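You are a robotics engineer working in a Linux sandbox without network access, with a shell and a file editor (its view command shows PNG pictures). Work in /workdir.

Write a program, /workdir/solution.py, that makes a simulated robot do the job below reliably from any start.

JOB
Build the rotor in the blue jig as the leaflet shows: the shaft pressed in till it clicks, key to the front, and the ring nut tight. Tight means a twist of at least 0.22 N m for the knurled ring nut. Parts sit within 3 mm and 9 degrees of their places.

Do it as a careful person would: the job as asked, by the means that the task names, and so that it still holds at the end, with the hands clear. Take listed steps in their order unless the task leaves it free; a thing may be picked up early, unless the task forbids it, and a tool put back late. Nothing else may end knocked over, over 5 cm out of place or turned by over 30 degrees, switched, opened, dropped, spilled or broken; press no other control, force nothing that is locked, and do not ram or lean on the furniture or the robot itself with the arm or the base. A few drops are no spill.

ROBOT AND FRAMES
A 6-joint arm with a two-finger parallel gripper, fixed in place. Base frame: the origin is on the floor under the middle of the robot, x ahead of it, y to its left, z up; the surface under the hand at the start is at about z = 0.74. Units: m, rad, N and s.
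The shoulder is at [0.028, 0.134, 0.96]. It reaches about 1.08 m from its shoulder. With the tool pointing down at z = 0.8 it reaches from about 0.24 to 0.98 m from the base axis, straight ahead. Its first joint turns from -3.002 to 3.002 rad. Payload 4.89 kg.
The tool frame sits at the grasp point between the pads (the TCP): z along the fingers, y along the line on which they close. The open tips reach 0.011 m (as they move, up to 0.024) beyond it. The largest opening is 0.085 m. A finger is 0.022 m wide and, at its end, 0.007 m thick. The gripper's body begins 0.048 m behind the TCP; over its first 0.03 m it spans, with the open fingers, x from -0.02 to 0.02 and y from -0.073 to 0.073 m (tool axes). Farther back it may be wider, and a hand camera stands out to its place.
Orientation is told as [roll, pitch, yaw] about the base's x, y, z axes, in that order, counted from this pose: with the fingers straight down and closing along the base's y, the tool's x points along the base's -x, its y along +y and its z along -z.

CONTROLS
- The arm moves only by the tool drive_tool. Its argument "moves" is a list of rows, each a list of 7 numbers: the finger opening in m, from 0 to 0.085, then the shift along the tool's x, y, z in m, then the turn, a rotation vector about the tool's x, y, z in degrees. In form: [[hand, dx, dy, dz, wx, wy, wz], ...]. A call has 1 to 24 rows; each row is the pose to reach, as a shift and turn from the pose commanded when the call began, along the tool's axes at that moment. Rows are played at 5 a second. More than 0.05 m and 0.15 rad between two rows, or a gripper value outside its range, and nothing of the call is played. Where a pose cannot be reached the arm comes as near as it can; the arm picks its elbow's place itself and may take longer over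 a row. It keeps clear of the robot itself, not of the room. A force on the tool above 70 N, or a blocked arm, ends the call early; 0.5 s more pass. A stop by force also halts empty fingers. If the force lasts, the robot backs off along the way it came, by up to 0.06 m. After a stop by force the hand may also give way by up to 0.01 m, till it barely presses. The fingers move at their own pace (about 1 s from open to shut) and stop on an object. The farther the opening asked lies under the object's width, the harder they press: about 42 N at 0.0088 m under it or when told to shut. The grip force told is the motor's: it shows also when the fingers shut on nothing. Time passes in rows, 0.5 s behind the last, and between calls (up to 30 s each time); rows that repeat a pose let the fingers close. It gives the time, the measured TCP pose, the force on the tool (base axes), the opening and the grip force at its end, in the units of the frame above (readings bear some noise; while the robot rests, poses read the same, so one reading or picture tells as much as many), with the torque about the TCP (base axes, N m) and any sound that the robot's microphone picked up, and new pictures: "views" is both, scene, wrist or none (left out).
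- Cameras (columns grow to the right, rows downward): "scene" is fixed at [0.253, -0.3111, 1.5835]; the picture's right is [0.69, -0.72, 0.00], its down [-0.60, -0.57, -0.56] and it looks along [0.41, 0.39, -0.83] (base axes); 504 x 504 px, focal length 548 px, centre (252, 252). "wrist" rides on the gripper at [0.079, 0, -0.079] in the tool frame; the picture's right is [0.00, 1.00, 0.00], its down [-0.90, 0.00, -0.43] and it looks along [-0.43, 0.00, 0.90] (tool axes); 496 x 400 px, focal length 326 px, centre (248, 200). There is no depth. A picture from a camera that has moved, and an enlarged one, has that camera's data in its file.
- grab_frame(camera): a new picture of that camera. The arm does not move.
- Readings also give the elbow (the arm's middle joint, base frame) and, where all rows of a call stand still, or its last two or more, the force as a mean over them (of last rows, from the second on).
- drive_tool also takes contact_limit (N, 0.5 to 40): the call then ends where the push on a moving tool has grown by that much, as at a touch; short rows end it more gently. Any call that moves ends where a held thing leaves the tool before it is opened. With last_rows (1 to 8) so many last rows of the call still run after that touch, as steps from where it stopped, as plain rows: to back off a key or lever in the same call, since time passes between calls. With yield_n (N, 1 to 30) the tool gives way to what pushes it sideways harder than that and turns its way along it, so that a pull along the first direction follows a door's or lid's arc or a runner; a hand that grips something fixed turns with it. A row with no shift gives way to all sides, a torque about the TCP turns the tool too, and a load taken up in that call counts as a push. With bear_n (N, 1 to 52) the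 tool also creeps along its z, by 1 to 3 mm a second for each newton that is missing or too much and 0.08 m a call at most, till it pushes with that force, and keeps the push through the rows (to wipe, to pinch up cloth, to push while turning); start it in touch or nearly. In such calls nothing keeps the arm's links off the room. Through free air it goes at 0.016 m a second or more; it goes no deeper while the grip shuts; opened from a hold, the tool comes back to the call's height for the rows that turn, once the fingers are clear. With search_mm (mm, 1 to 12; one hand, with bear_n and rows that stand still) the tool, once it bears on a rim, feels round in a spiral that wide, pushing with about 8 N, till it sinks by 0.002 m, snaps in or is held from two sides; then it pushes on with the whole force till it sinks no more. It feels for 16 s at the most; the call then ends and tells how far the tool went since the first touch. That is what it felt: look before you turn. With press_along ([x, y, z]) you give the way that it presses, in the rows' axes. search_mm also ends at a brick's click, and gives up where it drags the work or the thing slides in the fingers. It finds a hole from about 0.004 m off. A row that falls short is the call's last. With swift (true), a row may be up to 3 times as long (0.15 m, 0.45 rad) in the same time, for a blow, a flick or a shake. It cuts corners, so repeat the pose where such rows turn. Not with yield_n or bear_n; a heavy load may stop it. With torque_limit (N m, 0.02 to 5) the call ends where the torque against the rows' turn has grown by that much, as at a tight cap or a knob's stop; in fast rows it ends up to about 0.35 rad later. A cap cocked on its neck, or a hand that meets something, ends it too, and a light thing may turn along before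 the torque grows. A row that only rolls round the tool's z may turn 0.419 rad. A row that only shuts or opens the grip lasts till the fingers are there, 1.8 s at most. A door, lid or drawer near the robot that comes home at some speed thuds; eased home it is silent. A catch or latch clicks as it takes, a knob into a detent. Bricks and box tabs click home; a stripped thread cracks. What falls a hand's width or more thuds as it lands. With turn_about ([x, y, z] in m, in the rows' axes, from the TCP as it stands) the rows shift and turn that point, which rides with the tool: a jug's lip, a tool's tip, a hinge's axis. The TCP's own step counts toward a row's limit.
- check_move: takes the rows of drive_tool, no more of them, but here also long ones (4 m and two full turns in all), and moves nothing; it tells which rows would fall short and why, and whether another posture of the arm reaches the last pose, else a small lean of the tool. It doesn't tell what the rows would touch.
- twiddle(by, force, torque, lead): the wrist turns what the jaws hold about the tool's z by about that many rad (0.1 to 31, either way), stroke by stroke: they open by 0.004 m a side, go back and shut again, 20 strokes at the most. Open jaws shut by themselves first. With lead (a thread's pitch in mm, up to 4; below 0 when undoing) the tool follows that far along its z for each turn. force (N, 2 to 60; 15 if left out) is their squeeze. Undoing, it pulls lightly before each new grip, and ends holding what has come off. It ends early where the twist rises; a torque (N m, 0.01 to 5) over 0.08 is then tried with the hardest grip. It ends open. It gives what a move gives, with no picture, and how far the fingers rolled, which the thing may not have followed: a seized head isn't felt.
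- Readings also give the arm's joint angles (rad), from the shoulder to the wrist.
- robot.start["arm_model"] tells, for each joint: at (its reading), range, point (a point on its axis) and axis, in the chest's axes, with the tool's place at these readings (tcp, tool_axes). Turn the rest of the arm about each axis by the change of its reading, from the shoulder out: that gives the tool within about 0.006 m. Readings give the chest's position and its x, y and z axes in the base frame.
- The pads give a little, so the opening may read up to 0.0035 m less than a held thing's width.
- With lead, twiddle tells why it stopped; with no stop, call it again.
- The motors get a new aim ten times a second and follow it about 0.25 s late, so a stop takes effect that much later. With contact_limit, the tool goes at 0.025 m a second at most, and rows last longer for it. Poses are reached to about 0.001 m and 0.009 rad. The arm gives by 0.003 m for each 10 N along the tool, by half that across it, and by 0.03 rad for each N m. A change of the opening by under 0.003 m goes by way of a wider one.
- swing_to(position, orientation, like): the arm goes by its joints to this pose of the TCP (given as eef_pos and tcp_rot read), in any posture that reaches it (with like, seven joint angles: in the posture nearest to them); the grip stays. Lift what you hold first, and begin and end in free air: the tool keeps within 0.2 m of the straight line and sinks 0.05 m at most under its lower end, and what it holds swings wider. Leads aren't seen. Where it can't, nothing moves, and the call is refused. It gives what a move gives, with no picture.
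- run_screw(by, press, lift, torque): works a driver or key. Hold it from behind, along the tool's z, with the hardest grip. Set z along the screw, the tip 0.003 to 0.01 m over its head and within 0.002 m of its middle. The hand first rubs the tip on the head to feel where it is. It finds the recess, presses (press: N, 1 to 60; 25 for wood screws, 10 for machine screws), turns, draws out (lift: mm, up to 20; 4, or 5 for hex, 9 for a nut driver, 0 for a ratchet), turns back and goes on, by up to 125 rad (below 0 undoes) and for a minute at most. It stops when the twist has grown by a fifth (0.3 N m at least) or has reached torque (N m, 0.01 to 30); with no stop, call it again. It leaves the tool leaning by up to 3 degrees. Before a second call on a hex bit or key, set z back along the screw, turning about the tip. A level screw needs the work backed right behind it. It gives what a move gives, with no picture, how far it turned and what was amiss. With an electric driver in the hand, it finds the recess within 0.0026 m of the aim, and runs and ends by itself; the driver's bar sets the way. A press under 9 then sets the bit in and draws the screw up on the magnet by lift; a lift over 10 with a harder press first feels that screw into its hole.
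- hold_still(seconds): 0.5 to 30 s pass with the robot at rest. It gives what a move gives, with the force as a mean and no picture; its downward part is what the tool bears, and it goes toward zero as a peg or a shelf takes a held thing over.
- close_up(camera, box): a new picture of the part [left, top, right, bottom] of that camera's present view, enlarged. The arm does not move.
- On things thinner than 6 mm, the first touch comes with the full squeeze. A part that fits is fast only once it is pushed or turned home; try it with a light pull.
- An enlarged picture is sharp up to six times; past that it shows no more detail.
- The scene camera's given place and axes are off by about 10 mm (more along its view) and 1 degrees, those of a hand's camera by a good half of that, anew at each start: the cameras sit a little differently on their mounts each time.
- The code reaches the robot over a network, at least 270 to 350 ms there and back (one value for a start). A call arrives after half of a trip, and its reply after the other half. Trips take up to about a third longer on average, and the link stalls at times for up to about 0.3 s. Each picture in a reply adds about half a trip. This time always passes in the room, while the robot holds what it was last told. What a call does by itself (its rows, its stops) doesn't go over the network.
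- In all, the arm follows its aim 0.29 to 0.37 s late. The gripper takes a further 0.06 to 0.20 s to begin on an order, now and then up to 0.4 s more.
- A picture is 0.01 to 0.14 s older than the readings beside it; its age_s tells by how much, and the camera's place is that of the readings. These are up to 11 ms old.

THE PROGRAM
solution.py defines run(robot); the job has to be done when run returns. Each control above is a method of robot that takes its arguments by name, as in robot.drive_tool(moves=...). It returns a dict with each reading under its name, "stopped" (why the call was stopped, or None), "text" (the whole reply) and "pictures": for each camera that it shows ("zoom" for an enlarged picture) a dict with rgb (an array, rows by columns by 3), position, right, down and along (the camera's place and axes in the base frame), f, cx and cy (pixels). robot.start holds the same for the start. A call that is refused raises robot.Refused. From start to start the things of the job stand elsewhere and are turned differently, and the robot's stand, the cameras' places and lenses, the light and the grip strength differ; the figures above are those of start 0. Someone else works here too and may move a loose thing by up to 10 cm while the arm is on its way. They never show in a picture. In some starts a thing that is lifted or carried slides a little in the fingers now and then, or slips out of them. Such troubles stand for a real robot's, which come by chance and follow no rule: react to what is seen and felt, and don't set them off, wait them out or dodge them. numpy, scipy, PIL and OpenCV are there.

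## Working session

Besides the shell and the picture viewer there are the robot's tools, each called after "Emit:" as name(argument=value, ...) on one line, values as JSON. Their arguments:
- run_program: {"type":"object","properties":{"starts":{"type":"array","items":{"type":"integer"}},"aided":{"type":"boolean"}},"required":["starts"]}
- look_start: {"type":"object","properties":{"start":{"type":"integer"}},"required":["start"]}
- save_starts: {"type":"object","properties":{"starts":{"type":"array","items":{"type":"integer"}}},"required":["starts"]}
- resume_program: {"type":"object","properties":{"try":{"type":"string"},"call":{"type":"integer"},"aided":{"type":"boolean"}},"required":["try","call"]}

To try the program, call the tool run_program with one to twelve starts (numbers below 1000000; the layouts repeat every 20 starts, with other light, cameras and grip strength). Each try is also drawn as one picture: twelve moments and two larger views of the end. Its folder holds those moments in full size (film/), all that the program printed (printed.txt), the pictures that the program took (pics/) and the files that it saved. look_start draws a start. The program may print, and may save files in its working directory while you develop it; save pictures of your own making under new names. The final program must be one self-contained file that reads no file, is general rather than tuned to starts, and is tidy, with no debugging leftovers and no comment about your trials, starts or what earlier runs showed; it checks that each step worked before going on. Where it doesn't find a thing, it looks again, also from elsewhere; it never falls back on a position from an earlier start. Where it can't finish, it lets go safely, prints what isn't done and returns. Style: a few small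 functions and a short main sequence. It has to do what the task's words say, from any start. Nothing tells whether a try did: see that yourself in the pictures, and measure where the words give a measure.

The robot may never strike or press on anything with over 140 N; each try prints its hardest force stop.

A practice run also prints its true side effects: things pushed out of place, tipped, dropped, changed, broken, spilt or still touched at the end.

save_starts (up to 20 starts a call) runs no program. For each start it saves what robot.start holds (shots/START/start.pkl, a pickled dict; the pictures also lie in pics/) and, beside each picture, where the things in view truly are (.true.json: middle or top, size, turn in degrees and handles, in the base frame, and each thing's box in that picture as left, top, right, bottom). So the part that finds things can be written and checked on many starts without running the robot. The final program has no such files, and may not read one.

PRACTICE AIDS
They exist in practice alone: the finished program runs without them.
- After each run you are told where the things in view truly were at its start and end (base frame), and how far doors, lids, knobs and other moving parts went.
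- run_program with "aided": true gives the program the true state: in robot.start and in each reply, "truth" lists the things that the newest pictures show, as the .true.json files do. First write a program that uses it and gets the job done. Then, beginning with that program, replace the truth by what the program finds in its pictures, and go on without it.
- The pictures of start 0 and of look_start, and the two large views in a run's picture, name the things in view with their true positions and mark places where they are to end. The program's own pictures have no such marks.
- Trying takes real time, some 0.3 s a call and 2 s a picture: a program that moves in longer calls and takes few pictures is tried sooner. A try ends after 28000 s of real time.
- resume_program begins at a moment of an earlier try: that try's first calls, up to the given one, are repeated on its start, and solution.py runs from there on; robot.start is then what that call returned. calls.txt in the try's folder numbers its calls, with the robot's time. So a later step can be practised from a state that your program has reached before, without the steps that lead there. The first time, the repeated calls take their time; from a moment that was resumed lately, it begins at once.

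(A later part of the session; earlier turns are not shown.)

```bash
cd /workdir && tail -120 runs/046_start70/log.txt | cut -c1-220
```

```text
fit161 inspect ball bearing level=False posture 0 of [0.36, 0.29, 0.32, 0.28]: [1145.6, -79.8, 748.0, -0.0, -0.0, 0.0] share 0.36 TRUE [902.0, -185.0, 753.0] top 769 yaw -101.0 tilt 125
   t=2058.9 [904.8, -183.9, 913.4, 0.1, 0.1, -49.8] F[0.8, -0.2, 0.8] M[0.0, -0.04, 0.0] w=85.3 g=0.1  
   t=2064.1 [901.8, -183.8, 916.3, 0.0, -0.1, 49.9] F[-0.1, -0.7, 0.7] M[0.02, -0.01, 0.02] w=85.3 g=0.0  
fit162 inspect ball bearing level=True posture 1 of [0.45, 0.57]: [898.2, -185.0, 766.0, 0.0, 0.0, 6.9] share 0.57 TRUE [902.0, -185.0, 753.0] top 769 yaw -101.0 tilt 125
fit163 inspect ball bearing level=False posture 1 of [0.45, 0.57, 0.51, 0.51]: [898.2, -185.0, 766.0, 0.0, 0.0, 6.9] share 0.57 TRUE [902.0, -185.0, 753.0] top 769 yaw -101.0 tilt 125
   t=2070.6 [792.5, -192.7, 914.5, 0.1, -0.3, -50.1] F[0.4, -0.5, 0.4] M[-0.01, 0.0, 0.0] w=85.3 g=0.1  
   t=2075.8 [793.2, -193.7, 914.8, 0.3, 0.1, 49.9] F[0.2, -0.2, 0.2] M[-0.01, -0.02, 0.02] w=85.3 g=0.1  
fit164 inspect ball bearing level=True posture 1 of [0.09, 0.48]: [793.0, -203.0, 766.0, 0.0, -0.0, -99.4] share 0.48 TRUE [902.0, -185.0, 753.0] top 769 yaw -101.0 tilt 125
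fit165 inspect ball bearing level=False posture 1 of [0.09, 0.48, 0.0, 0.54]: [802.2, -206.5, 758.0, -27.8, 9.3, -89.0] share 0.54 TRUE [902.0, -185.0, 753.0] top 769 yaw -101.0 tilt 125
   t=2080.4 [764.8, 39.2, 915.3, -0.0, -0.1, 71.5] F[-0.2, 0.5, 0.5] M[-0.01, -0.01, -0.01] w=85.3 g=0.0  
   t=2084.6 [759.7, 34.4, 914.7, 0.0, 0.1, 139.9] F[0.7, -0.1, -0.7] M[-0.01, 0.0, 0.04] w=85.3 g=0.2  
fit166 inspect ball bearing level=True posture 1 of [0.2, 0.51]: [762.0, 29.1, 766.0, 0.0, -0.0, 90.7] share 0.51 TRUE [902.0, -185.0, 753.0] top 769 yaw -101.0 tilt 125
fit167 inspect ball bearing level=False posture 1 of [0.2, 0.51, 0.16, 0.42]: [762.0, 29.1, 766.0, 0.0, -0.0, 90.7] share 0.51 TRUE [902.0, -185.0, 753.0] top 769 yaw -101.0 tilt 125
   t=2090.4 [768.4, -10.2, 914.5, 0.0, 0.0, 44.9] F[1.1, -0.2, 0.4] M[0.0, 0.0, -0.03] w=85.3 g=0.1  
   t=2094.5 [777.7, -53.4, 914.8, 0.1, 0.0, -50.0] F[-0.4, 0.8, 0.7] M[-0.01, -0.03, 0.02] w=85.3 g=0.1  
   t=2099.7 [774.3, -54.7, 915.5, 0.0, 0.0, 49.8] F[-0.8, -0.4, -0.1] M[-0.01, 0.01, 0.03] w=85.3 g=0.1  
fit168 inspect ball bearing level=True posture 1 of [0.16, 0.62]: [787.5, -47.0, 766.0, -0.0, -0.0, 87.6] share 0.62 TRUE [902.0, -185.0, 753.0] top 769 yaw -101.0 tilt 125
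fit169 inspect ball bearing level=False posture 1 of [0.16, 0.62, 0.0, 0.54]: [787.5, -47.0, 766.0, -0.0, -0.0, 87.6] share 0.62 TRUE [902.0, -185.0, 753.0] top 769 yaw -101.0 tilt 125
   t=2105.1 [698.3, 66.6, 914.0, -0.2, 0.0, -15.6] F[0.1, 0.1, -0.6] M[0.03, -0.02, 0.0] w=85.3 g=0.0  
   t=2110.3 [695.8, 67.9, 916.1, -0.1, 0.0, 84.3] F[0.7, 0.6, 0.7] M[0.0, 0.0, -0.01] w=85.3 g=0.0  
fit170 inspect ball bearing level=True posture 1 of [0.2, 0.54]: [692.8, 72.5, 766.0, 0.0, 0.0, -179.6] share 0.54 TRUE [902.0, -185.0, 753.0] top 769 yaw -101.0 tilt 125
fit171 inspect ball bearing level=False posture 1 of [0.2, 0.54, 0.19, 0.51]: [692.8, 72.5, 766.0, 0.0, 0.0, -179.6] share 0.54 TRUE [902.0, -185.0, 753.0] top 769 yaw -101.0 tilt 125
   t=2115.9 [698.3, 89.6, 915.3, 0.1, 0.1, -3.7] F[-0.4, 0.1, 0.0] M[0.0, -0.04, 0.01] w=85.3 g=0.1  
   t=2119.6 [697.7, 112.0, 915.2, 0.0, 0.0, -84.8] F[0.0, 0.8, 0.3] M[0.03, -0.02, 0.03] w=85.3 g=0.1  
   t=2124.8 [698.5, 113.2, 914.2, 0.2, 0.1, 15.1] F[-0.1, -0.4, -0.8] M[0.0, -0.02, 0.03] w=85.3 g=0.1  
fit172 inspect ball bearing level=True posture 1 of [0.19, 0.54]: [694.0, 107.0, 766.0, -0.0, -0.0, 5.1] share 0.54 TRUE [902.0, -185.0, 753.0] top 769 yaw -101.0 tilt 125
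fit173 inspect ball bearing level=False posture 1 of [0.19, 0.54, 0.22, 0.59]: [693.2, 100.8, 773.2, 18.3, -18.3, 0.3] share 0.59 TRUE [902.0, -185.0, 753.0] top 769 yaw -101.0 tilt 125
   t=2130.2 [731.8, 127.7, 915.6, -0.2, -0.2, -66.1] F[0.3, -0.1, 0.9] M[0.02, -0.03, 0.04] w=85.3 g=0.0  
   t=2133.8 [763.0, 141.1, 915.3, 0.0, -0.2, -140.3] F[0.8, -0.1, 0.1] M[0.0, -0.04, 0.0] w=85.3 g=0.1  
   t=2137.9 [763.5, 142.7, 915.3, -0.0, -0.2, -71.9] F[-0.5, -0.2, -0.7] M[0.01, -0.04, 0.0] w=85.3 g=0.1  
fit174 inspect ball bearing level=True posture 1 of [0.25, 0.43]: [763.5, 149.7, 766.0, 0.0, 0.0, 90.3] share 0.43 TRUE [902.0, -185.0, 753.0] top 769 yaw -101.0 tilt 125
fit175 inspect ball bearing level=False posture 1 of [0.25, 0.43, 0.17, 0.54]: [760.5, 150.8, 763.2, 0.5, -10.6, -90.0] share 0.54 TRUE [902.0, -185.0, 753.0] top 769 yaw -101.0 tilt 125
   t=2142.9 [779.4, -176.1, 915.2, 0.0, 0.2, -49.9] F[-0.8, 0.5, 1.0] M[-0.01, 0.02, 0.02] w=85.3 g=0.0  
   t=2148.1 [775.4, -171.8, 912.8, 0.0, 0.0, 50.2] F[0.2, 0.3, 0.1] M[0.0, 0.0, 0.02] w=85.3 g=0.1  
fit176 inspect ball bearing level=True posture 1 of [0.16, 0.63]: [775.6, -167.5, 766.0, 0.0, -0.0, 0.5] share 0.63 TRUE [902.0, -185.0, 753.0] top 769 yaw -101.0 tilt 125
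fit177 inspect ball bearing level=False posture 1 of [0.16, 0.63, 0.0, 0.77]: [774.3, -163.5, 760.4, -15.3, -8.5, 0.2] share 0.77 TRUE [902.0, -185.0, 753.0] top 769 yaw -101.0 tilt 125
relocate -0.0306 0.008 [773.3, -168.9, 767.1, -8.8, 15.1, 87.9] [573.8, 90.1, 771.1, 0.0, 0.0, 0.0]
   t=2150.9 [776.2, -171.1, 944.2, 0.0, 0.0, 50.2] F[0.6, 0.3, -0.1] M[-0.02, 0.01, 0.01] w=85.3 g=0.0  
   t=2154.8 [769.3, -169.7, 946.7, -9.0, 14.9, 87.6] F[-1.0, -0.3, 0.5] M[-0.04, -0.01, -0.02] w=19.6 g=0.0  
   t=2161.9 [770.3, -169.4, 789.9, -8.5, 15.1, 88.2] F[0.3, -0.7, -0.3] M[0.03, -0.02, 0.05] w=19.6 g=0.0  
   t=2164.4 [771.1, -169.4, 780.3, -8.5, 15.1, 88.2] F[-0.5, 0.0, 0.4] M[-0.02, -0.01, 0.0] w=19.6 g=0.0 stopped in row 8: the force on the tool changed by as much as was asked; the commanded pos 
   t=2166.2 [770.4, -169.7, 781.4, -8.6, 15.1, 88.2] F[1.1, 0.8, 3.0] M[0.01, -0.02, 0.02] w=0.0 g=18.4  
   t=2167.9 [770.4, -169.4, 780.5, -8.6, 15.1, 88.2] F[0.3, -0.1, -0.7] M[0.02, -0.04, 0.0] w=19.9 g=0.1  
MISSED
   t=2169.4 [770.6, -168.5, 915.2, -8.6, 15.1, 88.2] F[0.0, -0.2, -0.4] M[-0.01, 0.0, 0.03] w=19.9 g=0.0  
   t=2173.9 [772.1, -166.0, 915.5, -4.2, 6.9, 15.7] F[-0.3, 0.0, -0.2] M[0.02, -0.02, 0.02] w=85.5 g=0.1  
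   t=2177.2 [773.9, -163.2, 914.6, -0.0, -0.1, -50.1] F[-0.3, -0.7, 0.3] M[-0.01, 0.05, 0.05] w=85.5 g=0.0  
   t=2182.4 [774.9, -164.2, 915.0, 0.2, -0.2, 49.9] F[0.0, -0.9, -0.2] M[-0.01, 0.0, 0.01] w=85.5 g=0.0  
fit178 inspect ball bearing level=True posture 1 of [0.15, 0.6]: [775.5, -167.6, 766.0, 0.0, -0.0, 0.5] share 0.60 TRUE [902.0, -185.0, 753.0] top 769 yaw -101.0 tilt 125
fit179 inspect ball bearing level=False posture 1 of [0.15, 0.6, 0.0, 0.73]: [774.7, -168.9, 757.8, 28.5, -9.0, 0.4] share 0.73 TRUE [902.0, -185.0, 753.0] top 769 yaw -101.0 tilt 125
relocate -0.0403 0.008 [773.4, -165.2, 765.5, 10.3, 28.1, -84.7] [573.8, 90.1, 771.1, 0.0, 0.0, 0.0]
   t=2185.2 [773.1, -163.8, 945.9, 0.0, -0.2, 49.9] F[0.1, -0.3, 0.2] M[0.01, 0.04, 0.05] w=85.5 g=0.0  
   t=2192.0 [771.5, -166.1, 944.9, 10.4, 28.2, -84.7] F[0.3, 0.4, 0.2] M[-0.01, 0.03, 0.0] w=20.1 g=0.2  
   t=2199.1 [769.5, -165.1, 789.3, 10.4, 28.2, -84.7] F[-0.3, -0.1, 0.4] M[0.02, 0.01, -0.01] w=20.1 g=0.1  
   t=2201.6 [770.6, -164.8, 780.1, 10.4, 28.2, -84.7] F[0.6, -0.4, 1.6] M[0.03, -0.01, -0.03] w=20.1 g=0.0 stopped in row 8: the force on the tool changed by as much as was asked; the commanded pos 
   t=2203.5 [770.2, -165.5, 781.6, 10.3, 28.1, -84.7] F[-2.2, 0.2, 5.1] M[0.01, 0.01, -0.02] w=0.2 g=19.3  
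   t=2205.8 [770.1, -165.5, 781.7, 10.3, 28.1, -84.7] F[0.1, -0.2, -0.5] M[0.01, 0.01, -0.02] w=19.9 g=0.0  
MISSED
   t=2207.3 [770.6, -164.8, 911.9, 10.3, 28.0, -84.7] F[-0.2, -0.1, 0.1] M[-0.04, 0.0, -0.01] w=19.9 g=0.0  
   t=2210.5 [774.9, -168.5, 916.8, 0.0, 0.1, -49.9] F[-0.3, 0.0, -0.6] M[-0.02, 0.0, -0.03] w=85.6 g=0.1  
   t=2215.7 [775.4, -169.8, 913.4, 0.2, 0.1, 49.8] F[-0.7, 0.1, -0.5] M[-0.01, 0.02, -0.03] w=85.6 g=0.0  
fit180 inspect ball bearing level=True posture 1 of [0.16, 0.65]: [775.8, -160.4, 766.0, 0.0, -0.0, -0.9] share 0.65 TRUE [902.0, -185.0, 753.0] top 769 yaw -101.0 tilt 125
fit181 inspect ball bearing level=False posture 1 of [0.16, 0.65, 0.0, 0.75]: [773.9, -160.3, 762.3, 34.2, -9.0, 0.3] share 0.75 TRUE [902.0, -185.0, 753.0] top 769 yaw -101.0 tilt 125
relocate -0.0296 0.008 [772.6, -157.4, 770.3, 10.8, 33.8, -83.7] [573.8, 90.1, 771.1, 0.0, 0.0, 0.0]
   t=2218.5 [774.4, -168.5, 944.0, 0.1, 0.1, 49.8] F[-0.8, 0.3, 1.1] M[-0.03, -0.03, 0.04] w=85.6 g=0.0  
   t=2224.2 [770.1, -158.0, 947.0, 10.9, 33.6, -83.7] F[0.2, -0.6, 0.0] M[-0.01, 0.02, 0.02] w=21.0 g=0.0  
   t=2231.2 [767.6, -157.9, 794.5, 10.9, 33.6, -83.6] F[0.3, -0.2, -0.4] M[-0.02, -0.03, -0.01] w=21.0 g=0.0  
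   t=2234.2 [770.7, -156.2, 780.0, 10.9, 33.6, -83.6] F[-1.1, 0.6, 0.5] M[0.02, 0.0, 0.02] w=20.2 g=0.0 stopped in row 11: the force on the tool changed by as much as was asked; the commanded po 
   t=2235.9 [770.4, -156.8, 781.4, 10.6, 34.1, -83.8] F[-5.1, -0.4, 5.4] M[0.0, 0.12, 0.04] w=0.0 g=18.2  
   t=2238.1 [770.3, -156.7, 781.4, 10.7, 34.1, -83.7] F[0.4, -0.3, 0.4] M[0.0, -0.03, 0.0] w=20.2 g=0.0  
MISSED
   t=2239.6 [770.6, -159.1, 913.1, 10.7, 33.9, -83.8] F[-0.9, 0.0, -0.2] M[-0.02, -0.02, 0.0] w=20.2 g=0.0  
   t=2242.9 [773.7, -158.1, 914.9, -0.1, 0.0, -49.7] F[0.4, -0.3, 0.4] M[0.0, -0.01, 0.0] w=84.8 g=0.0  
   t=2248.1 [773.9, -160.1, 915.9, 0.0, 0.0, 49.8] F[0.7, -0.8, -0.7] M[-0.01, 0.0, 0.01] w=84.8 g=0.1  
fit182 inspect ball bearing level=True posture 1 of [0.17, 0.6]: [775.4, -161.8, 766.0, -0.0, 0.0, -179.0] share 0.60 TRUE [902.0, -185.0, 753.0] top 769 yaw -101.0 tilt 125
fit183 inspect ball bearing level=False posture 1 of [0.17, 0.6, 0.0, 0.72]: [774.8, -161.3, 757.0, 39.2, -8.9, 0.5] share 0.72 TRUE [902.0, -185.0, 753.0] top 769 yaw -101.0 tilt 125
relocate -0.0348 0.008 [773.5, -159.1, 765.3, 11.5, 38.6, -82.3] [573.8, 90.1, 771.1, 0.0, 0.0, 0.0]
   t=2251.1 [773.5, -157.7, 944.6, 0.0, 0.0, 49.8] F[-0.5, 0.3, 0.6] M[0.04, 0.0, -0.01] w=84.8 g=0.0  
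   t=2257.6 [769.6, -161.3, 946.0, 11.8, 38.7, -81.9] F[0.4, 0.4, 0.2] M[-0.01, 0.01, -0.03] w=20.6 g=0.0  
   t=2264.7 [769.9, -158.9, 789.3, 11.1, 38.5, -82.3] F[0.2, -0.3, -0.8] M[0.01, 0.02, 0.0] w=20.6 g=0.0  
   t=2267.0 [772.5, -160.4, 779.5, 11.2, 38.5, -82.3] F[-0.3, 0.1, 0.4] M[0.02, -0.02, 0.01] w=20.6 g=0.0 stopped in row 8: the force on the tool changed by as much as was asked; the commanded pos 
   t=2269.0 [770.6, -160.1, 780.8, 11.4, 38.8, -82.6] F[-5.6, -0.2, 5.0] M[0.04, 0.17, 0.03] w=0.2 g=16.5  
   t=2271.1 [770.5, -160.1, 780.9, 11.3, 38.8, -82.6] F[-0.3, 0.4, -0.2] M[-0.03, 0.0, -0.02] w=20.1 g=0.1  
MISSED
   t=2272.6 [775.1, -159.3, 914.9, 11.3, 38.7, -82.7] F[0.8, -0.5, -0.2] M[0.03, 0.0, 0.02] w=20.1 g=0.1  
   t=2276.9 [771.6, -161.7, 913.7, 0.2, -0.1, -50.1] F[0.3, -0.2, 0.0] M[0.01, -0.01, -0.02] w=85.3 g=0.0  
   t=2282.2 [774.8, -161.0, 915.5, -0.0, -0.1, 50.4] F[1.2, 0.1, -0.6] M[-0.02, 0.01, -0.01] w=85.3 g=0.0  
fit184 inspect ball bearing level=True posture 1 of [0.16, 0.57]: [775.2, -159.1, 766.0, -0.0, -0.0, -0.1] share 0.57 TRUE [902.0, -185.0, 753.0] top 769 yaw -101.0 tilt 125
fit185 inspect ball bearing level=False posture 1 of [0.16, 0.57, 0.0, 0.76]: [772.1, -156.6, 770.0, 6.3, -9.3, 0.2] share 0.76 TRUE [902.0, -185.0, 753.0] top 769 yaw -101.0 tilt 125
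relocate -0.0195 0.026 [764.4, -157.1, 773.7, 6.3, -9.3, 0.2] [580.8, 97.1, 770.9, 0.0, 0.0, -90.0]
   t=2285.1 [776.4, -161.1, 944.0, -0.0, -0.1, 50.4] F[-0.4, -0.9, -0.4] M[0.01, 0.04, 0.02] w=85.3 g=0.0  
   t=2288.4 [762.0, -159.6, 945.2, 6.1, -9.1, 0.4] F[0.2, 0.5, 0.3] M[0.0, -0.02, 0.03] w=37.8 g=0.1  
   t=2295.2 [765.6, -159.3, 797.9, 6.4, -9.4, -0.2] F[0.8, 1.1, 0.4] M[0.0, -0.01, -0.02] w=37.8 g=0.0  
   t=2298.7 [764.3, -159.0, 779.7, 6.2, -9.4, -0.1] F[-1.5, 0.0, 0.1] M[-0.03, 0.01, -0.01] w=37.8 g=0.1 stopped in row 13: the force on the tool changed by as much as was asked; the commanded po 
   t=2300.6 [764.3, -159.0, 779.7, 6.2, -9.4, -0.1] F[0.2, 0.8, 0.3] M[0.01, 0.01, 0.05] w=0.1 g=17.1  
   t=2302.5 [764.3, -159.0, 779.8, 6.2, -9.4, -0.1] F[0.1, -0.4, -0.3] M[-0.03, 0.02, 0.01] w=38.0 g=0.0  
MISSED
   t=2304.2 [763.6, -156.9, 914.2, 6.2, -9.5, -0.1] F[0.7, -0.6, 0.2] M[0.01, 0.0, -0.03] w=38.0 g=0.0  
   t=2308.3 [772.7, -157.6, 915.1, -0.3, 0.2, -49.7] F[0.6, 0.3, 0.0] M[0.02, 0.01, -0.04] w=85.1 g=0.0  
   t=2313.5 [772.9, -157.5, 916.3, -0.1, 0.0, 50.1] F[0.0, 0.8, 0.5] M[-0.02, 0.0, -0.03] w=85.1 g=0.0  
fit186 inspect ball bearing level=True posture 1 of [0.18, 0.63]: [775.6, -166.9, 766.0, -0.0, 0.0, -178.3] share 0.63 TRUE [902.0, -185.0, 753.0] top 769 yaw -101.0 tilt 125
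fit187 inspect ball bearing level=False posture 1 of [0.18, 0.63, 0.0, 0.69]: [775.0, -171.3, 756.2, 28.6, 9.0, -179.8] share 0.69 TRUE [902.0, -185.0, 753.0] top 769 yaw -101.0 tilt 125
Traceback (most recent call last):
  File "solution.py", line 1273, in run
    step(cell, *arguments)
    ~~~~^^^^^^^^^^^^^^^^^^
  File "solution.py", line 1191, in stack
    cell.top = fit(cell, part, cell.stack + part.height)
               ~~~^^^^^^^^^^^^^^^^^^^^^^^^^^^^^^^^^^^^^^
  File "solution.py", line 1174, in fit
    done = attempt(cell, part, pose, seat)
  File "solution.py", line 1137, in attempt
    done = bring(cell, part, find(cell, part) if pose is None else pose, seat)
                             ~~~~^^^^^^^^^^^^
  File "solution.py", line 979, in find
    raise Unfinished(f"no {part.name} was found")
<run_path>.Unfinished: no ball bearing was found

   t=2316.6 [772.9, -157.5, 916.4, -0.1, 0.1, 50.1] F[-0.6, -0.6, 0.4] M[0.02, 0.0, -0.02] w=85.1 g=0.0  
   t=2318.9 [772.5, -157.0, 1014.7, -0.1, 0.1, 50.1] F[-0.3, -0.3, 0.1] M[0.02, 0.01, 0.0] w=85.1 g=0.1  
```

View /workdir/runs/046_start70/film.png

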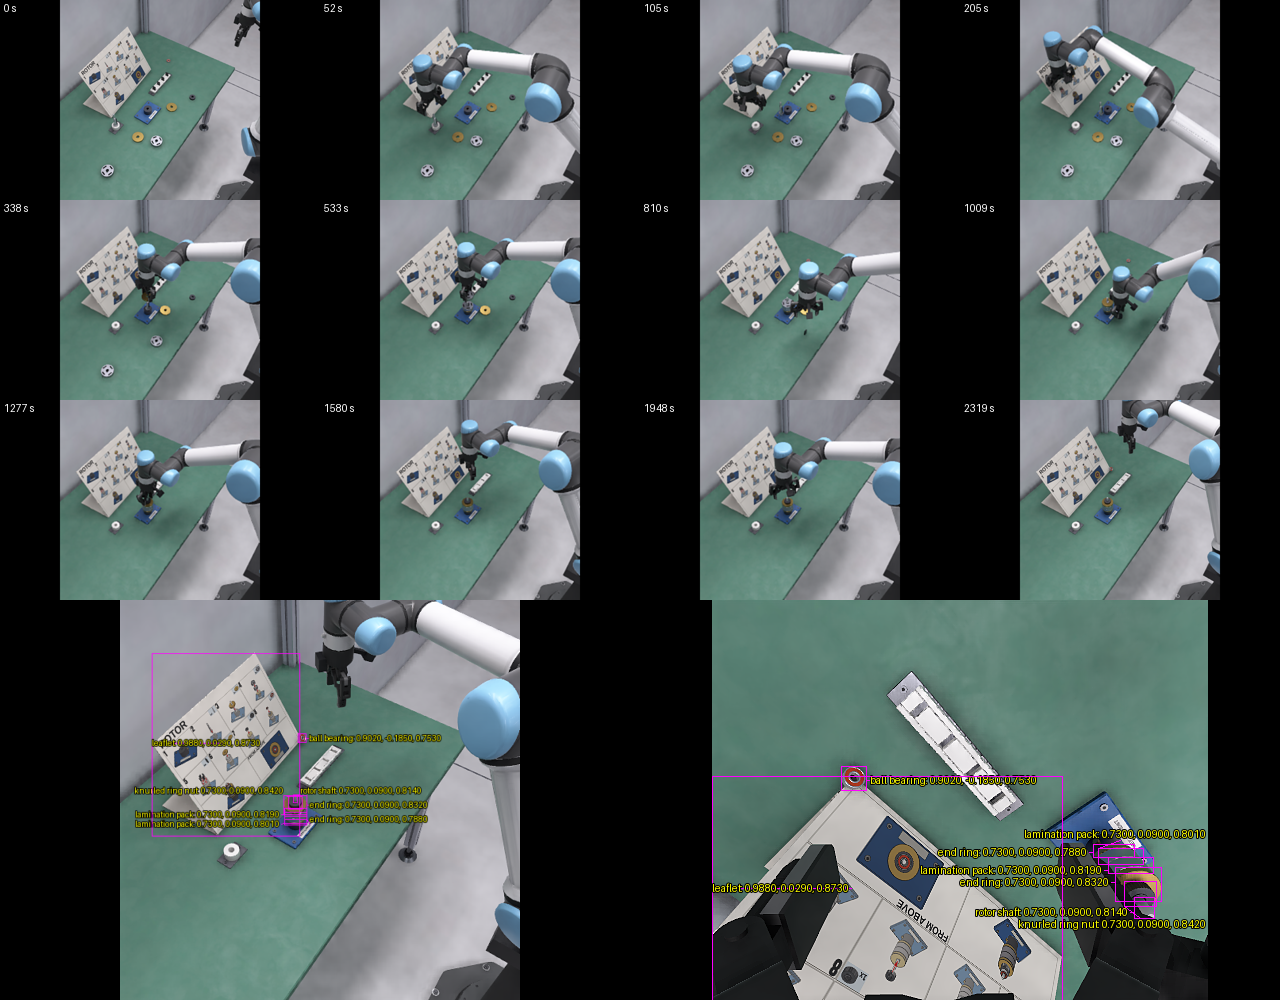

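```bash
cd /workdir && grep -n "ball bearing" runs/046_start70/log.txt | cut -c1-230 | head -30; grep -n "DROP\|INJECT\|inject" runs/046_start70/log.txt | head; ls runs/046_start70/pics | tail -40 | head -40
```

```text
9:things 2 [('jig', [728, 84]), ('lamination pack', [686, 462]), ('tray', [786, -133]), ('end ring', [644, -16]), ('ring nut', [584, -146]), ('lamination pack', [683, 241]), ('lamination pack', [590, 206]), ('stand', [809, 258]), 
29:things 3 [('jig', [733, 92]), ('lamination pack', [689, 472]), ('end ring', [645, -11]), ('tray', [792, -124]), ('lamination pack', [685, 246]), ('ring nut', [585, -137]), ('stand', [815, 263]), ('lamination pack', [590, 217]),
49:things 4 [('jig', [732, 91]), ('end ring', [686, 245]), ('ring nut', [585, -136]), ('end ring', [645, -12]), ('lamination pack', [689, 473]), ('tray', [793, -124]), ('lamination pack', [590, 213]), ('stand', [815, 263]), ('ball
67:things 5 [('jig', [733, 92]), ('lamination pack', [685, 245]), ('ring nut', [584, -137]), ('lamination pack', [690, 473]), ('end ring', [646, -11]), ('tray', [792, -124]), ('lamination pack', [590, 213]), ('stand', [815, 263]),
135:things 6 [('other', [705, 78]), ('end ring', [685, 245]), ('ring nut', [585, -136]), ('lamination pack', [690, 473]), ('tray', [793, -124]), ('lamination pack', [591, 214]), ('stand', [816, 263]), ('ball bearing', [860, -314])
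174:things 7 [('other', [704, 78]), ('ring nut', [584, -136]), ('lamination pack', [690, 473]), ('tray', [792, -124]), ('stand', [815, 263]), ('ball bearing', [860, -314])]
203:things 8 [('other', [705, 78]), ('ring nut', [585, -136]), ('tray', [792, -124]), ('stand', [815, 263]), ('ball bearing', [859, -315])]
260:things 9 [('other', [715, -205]), ('other', [704, 78]), ('ring nut', [585, -137]), ('tray', [793, -124]), ('stand', [815, 263]), ('ball bearing', [860, -315])]
326:things 10 [('other', [715, -205]), ('other', [705, 78]), ('ring nut', [584, -136]), ('tray', [792, -124]), ('stand', [814, 263]), ('ball bearing', [860, -315]), ('other', [741, 100])]
388:things 11 [('other', [704, 78]), ('ring nut', [585, -136]), ('tray', [792, -124]), ('stand', [815, 263]), ('ball bearing', [860, -314]), ('other', [742, 99])]
443:things 12 [('jig', [733, 91]), ('ring nut', [666, 78]), ('tray', [792, -125]), ('stand', [814, 263]), ('ball bearing', [860, -314])]
592:fit094 inspect ball bearing level=True posture 0 of [1.0, 0.47]: [857.9, -316.7, 748.0, -0.0, -0.0, -0.0] share 1.00 TRUE [857.0, -317.0, 744.0] top 748 yaw -75.0 tilt 0
595:fit095 near ball bearing: [857.7, -316.6, 748.0, -0.0, -0.0, -0.0] share 1.00 TRUE [857.0, -317.0, 744.0] top 748 yaw -75.0 tilt 0
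602:fit096 seated ball bearing [-0.6, 0.2, 0.5, 0.0, -0.0, -0.0]: [731.5, 89.9, 857.4, 0.0, 0.0, -179.8] share 0.08 TRUE [902.0, -185.0, 753.0] top 769 yaw -101.0 tilt 125
603:fit097 seated ball bearing [-0.9, -1.4, 3.6, 17.6, 16.4, -0.5]: [731.7, 91.5, 860.5, 17.6, 16.4, 179.7] share 0.23 TRUE [902.0, -185.0, 753.0] top 769 yaw -101.0 tilt 125
619:fit098 inspect ball bearing level=True posture 1 of [0.44, 0.62]: [898.1, -184.9, 766.0, -0.0, -0.0, -173.7] share 0.62 TRUE [902.0, -185.0, 753.0] top 769 yaw -101.0 tilt 125
620:fit099 inspect ball bearing level=False posture 0 of [0.44, 0.62, 0.64, 0.51]: [899.9, -185.1, 754.7, -21.8, 37.4, -1.5] share 0.64 TRUE [902.0, -185.0, 753.0] top 769 yaw -101.0 tilt 125
623:fit100 inspect ball bearing level=True posture 1 of [0.1, 0.48]: [793.3, -203.0, 766.0, 0.0, -0.0, -98.9] share 0.48 TRUE [902.0, -185.0, 753.0] top 769 yaw -101.0 tilt 125
624:fit101 inspect ball bearing level=False posture 1 of [0.1, 0.48, 0.0, 0.45]: [793.3, -203.0, 766.0, 0.0, -0.0, -98.9] share 0.48 TRUE [902.0, -185.0, 753.0] top 769 yaw -101.0 tilt 125
627:fit102 inspect ball bearing level=True posture 1 of [0.19, 0.39]: [700.9, 72.5, 766.0, 0.0, 0.0, -12.8] share 0.39 TRUE [902.0, -185.0, 753.0] top 769 yaw -101.0 tilt 125
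628:fit103 inspect ball bearing level=False posture 1 of [0.19, 0.39, 0.16, 0.6]: [691.8, 74.4, 776.8, -3.6, 19.6, 178.9] share 0.60 TRUE [902.0, -185.0, 753.0] top 769 yaw -101.0 tilt 125
632:fit104 inspect ball bearing level=True posture 1 of [0.24, 0.58]: [693.2, 106.9, 766.0, 0.0, -0.0, -179.7] share 0.58 TRUE [902.0, -185.0, 753.0] top 769 yaw -101.0 tilt 125
633:fit105 inspect ball bearing level=False posture 1 of [0.24, 0.58, 0.17, 0.57]: [693.2, 106.9, 766.0, 0.0, -0.0, -179.7] share 0.58 TRUE [902.0, -185.0, 753.0] top 769 yaw -101.0 tilt 125
636:fit106 inspect ball bearing level=True posture 1 of [0.17, 0.45]: [760.0, 29.5, 766.0, 0.0, -0.0, 91.5] share 0.45 TRUE [902.0, -185.0, 753.0] top 769 yaw -101.0 tilt 125
637:fit107 inspect ball bearing level=False posture 1 of [0.17, 0.45, 0.17, 0.43]: [760.0, 29.5, 766.0, 0.0, -0.0, 91.5] share 0.45 TRUE [902.0, -185.0, 753.0] top 769 yaw -101.0 tilt 125
641:fit108 inspect ball bearing level=True posture 1 of [0.14, 0.54]: [784.7, -33.9, 766.0, -0.0, 0.0, 90.5] share 0.54 TRUE [902.0, -185.0, 753.0] top 769 yaw -101.0 tilt 125
642:fit109 inspect ball bearing level=False posture 1 of [0.14, 0.54, 0.0, 0.64]: [783.2, -40.3, 793.8, 4.2, -12.4, 90.2] share 0.64 TRUE [902.0, -185.0, 753.0] top 769 yaw -101.0 tilt 125
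646:fit110 inspect ball bearing level=True posture 1 of [0.27, 0.49]: [763.5, 150.0, 766.0, -0.0, -0.0, -90.9] share 0.49 TRUE [902.0, -185.0, 753.0] top 769 yaw -101.0 tilt 125
647:fit111 inspect ball bearing level=False posture 1 of [0.27, 0.49, 0.0, 0.56]: [760.5, 150.9, 763.1, -1.1, 11.1, 90.0] share 0.56 TRUE [902.0, -185.0, 753.0] top 769 yaw -101.0 tilt 125
650:fit112 inspect ball bearing level=True posture 1 of [0.17, 0.69]: [775.5, -81.1, 766.0, 0.0, 0.0, -178.1] share 0.69 TRUE [902.0, -185.0, 753.0] top 769 yaw -101.0 tilt 125
37:   t=63.8 [731.0, 90.8, 895.3, 0.1, -0.1, 0.3] F[0.5, -0.1, -0.3] M[-0.02, 0.02, -0.07] w=22.0 g=0.1 the held thing left the tool (INJECTED at row 8 of 11) 
123:   t=284.6 [680.8, 32.5, 906.2, -0.3, 0.3, 8.4] F[-0.5, -0.6, -0.5] M[-0.03, 0.02, 0.0] w=68.9 g=0.2 the held thing left the tool (INJECTED at row 12 of 14) {'heard': 'thud'}
162:   t=375.6 [718.9, 104.5, 910.3, 0.1, 0.4, 28.8] F[-0.7, -0.3, -0.5] M[0.02, 0.03, -0.02] w=70.6 g=0.1 the held thing left the tool (INJECTED at row 11 of 18) {'heard': 'thud'}
249:   t=566.0 [780.2, -107.4, 927.7, -0.2, -0.2, 77.3] F[0.7, 0.2, -1.1] M[-0.03, -0.01, -0.01] w=30.2 g=0.1 the held thing left the tool (INJECTED at row 3 of 14) {'heard': 'thud'}
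431:   t=967.2 [731.9, 93.5, 908.9, -0.2, -0.1, 0.2] F[-0.2, 0.1, 0.0] M[-0.04, -0.01, 0.01] w=45.8 g=0.0 the held thing left the tool (INJECTED at row 8 of 14) {'heard': 'thud'}
598:   t=1475.0 [784.9, -71.5, 911.7, -0.3, 0.0, -0.2] F[-0.2, -0.2, 0.8] M[0.0, -0.02, 0.0] w=37.5 g=0.0 the held thing left the tool (INJECTED at row 7 of 17) {'heard': 'thud'}
861_zoom.json
861_zoom.png
863_zoom.json
863_zoom.png
865_zoom.json
865_zoom.png
867_zoom.json
867_zoom.png
870_zoom.json
870_zoom.png
872_zoom.json
872_zoom.png
875_zoom.json
875_zoom.png
877_zoom.json
877_zoom.png
879_zoom.json
879_zoom.png
881_zoom.json
881_zoom.png
892_zoom.json
892_zoom.png
894_zoom.json
894_zoom.png
903_zoom.json
903_zoom.png
905_zoom.json
905_zoom.png
914_zoom.json
914_zoom.png
916_zoom.json
916_zoom.png
926_zoom.json
926_zoom.png
928_zoom.json
928_zoom.png
937_zoom.json
937_zoom.png
939_zoom.json
939_zoom.png
```

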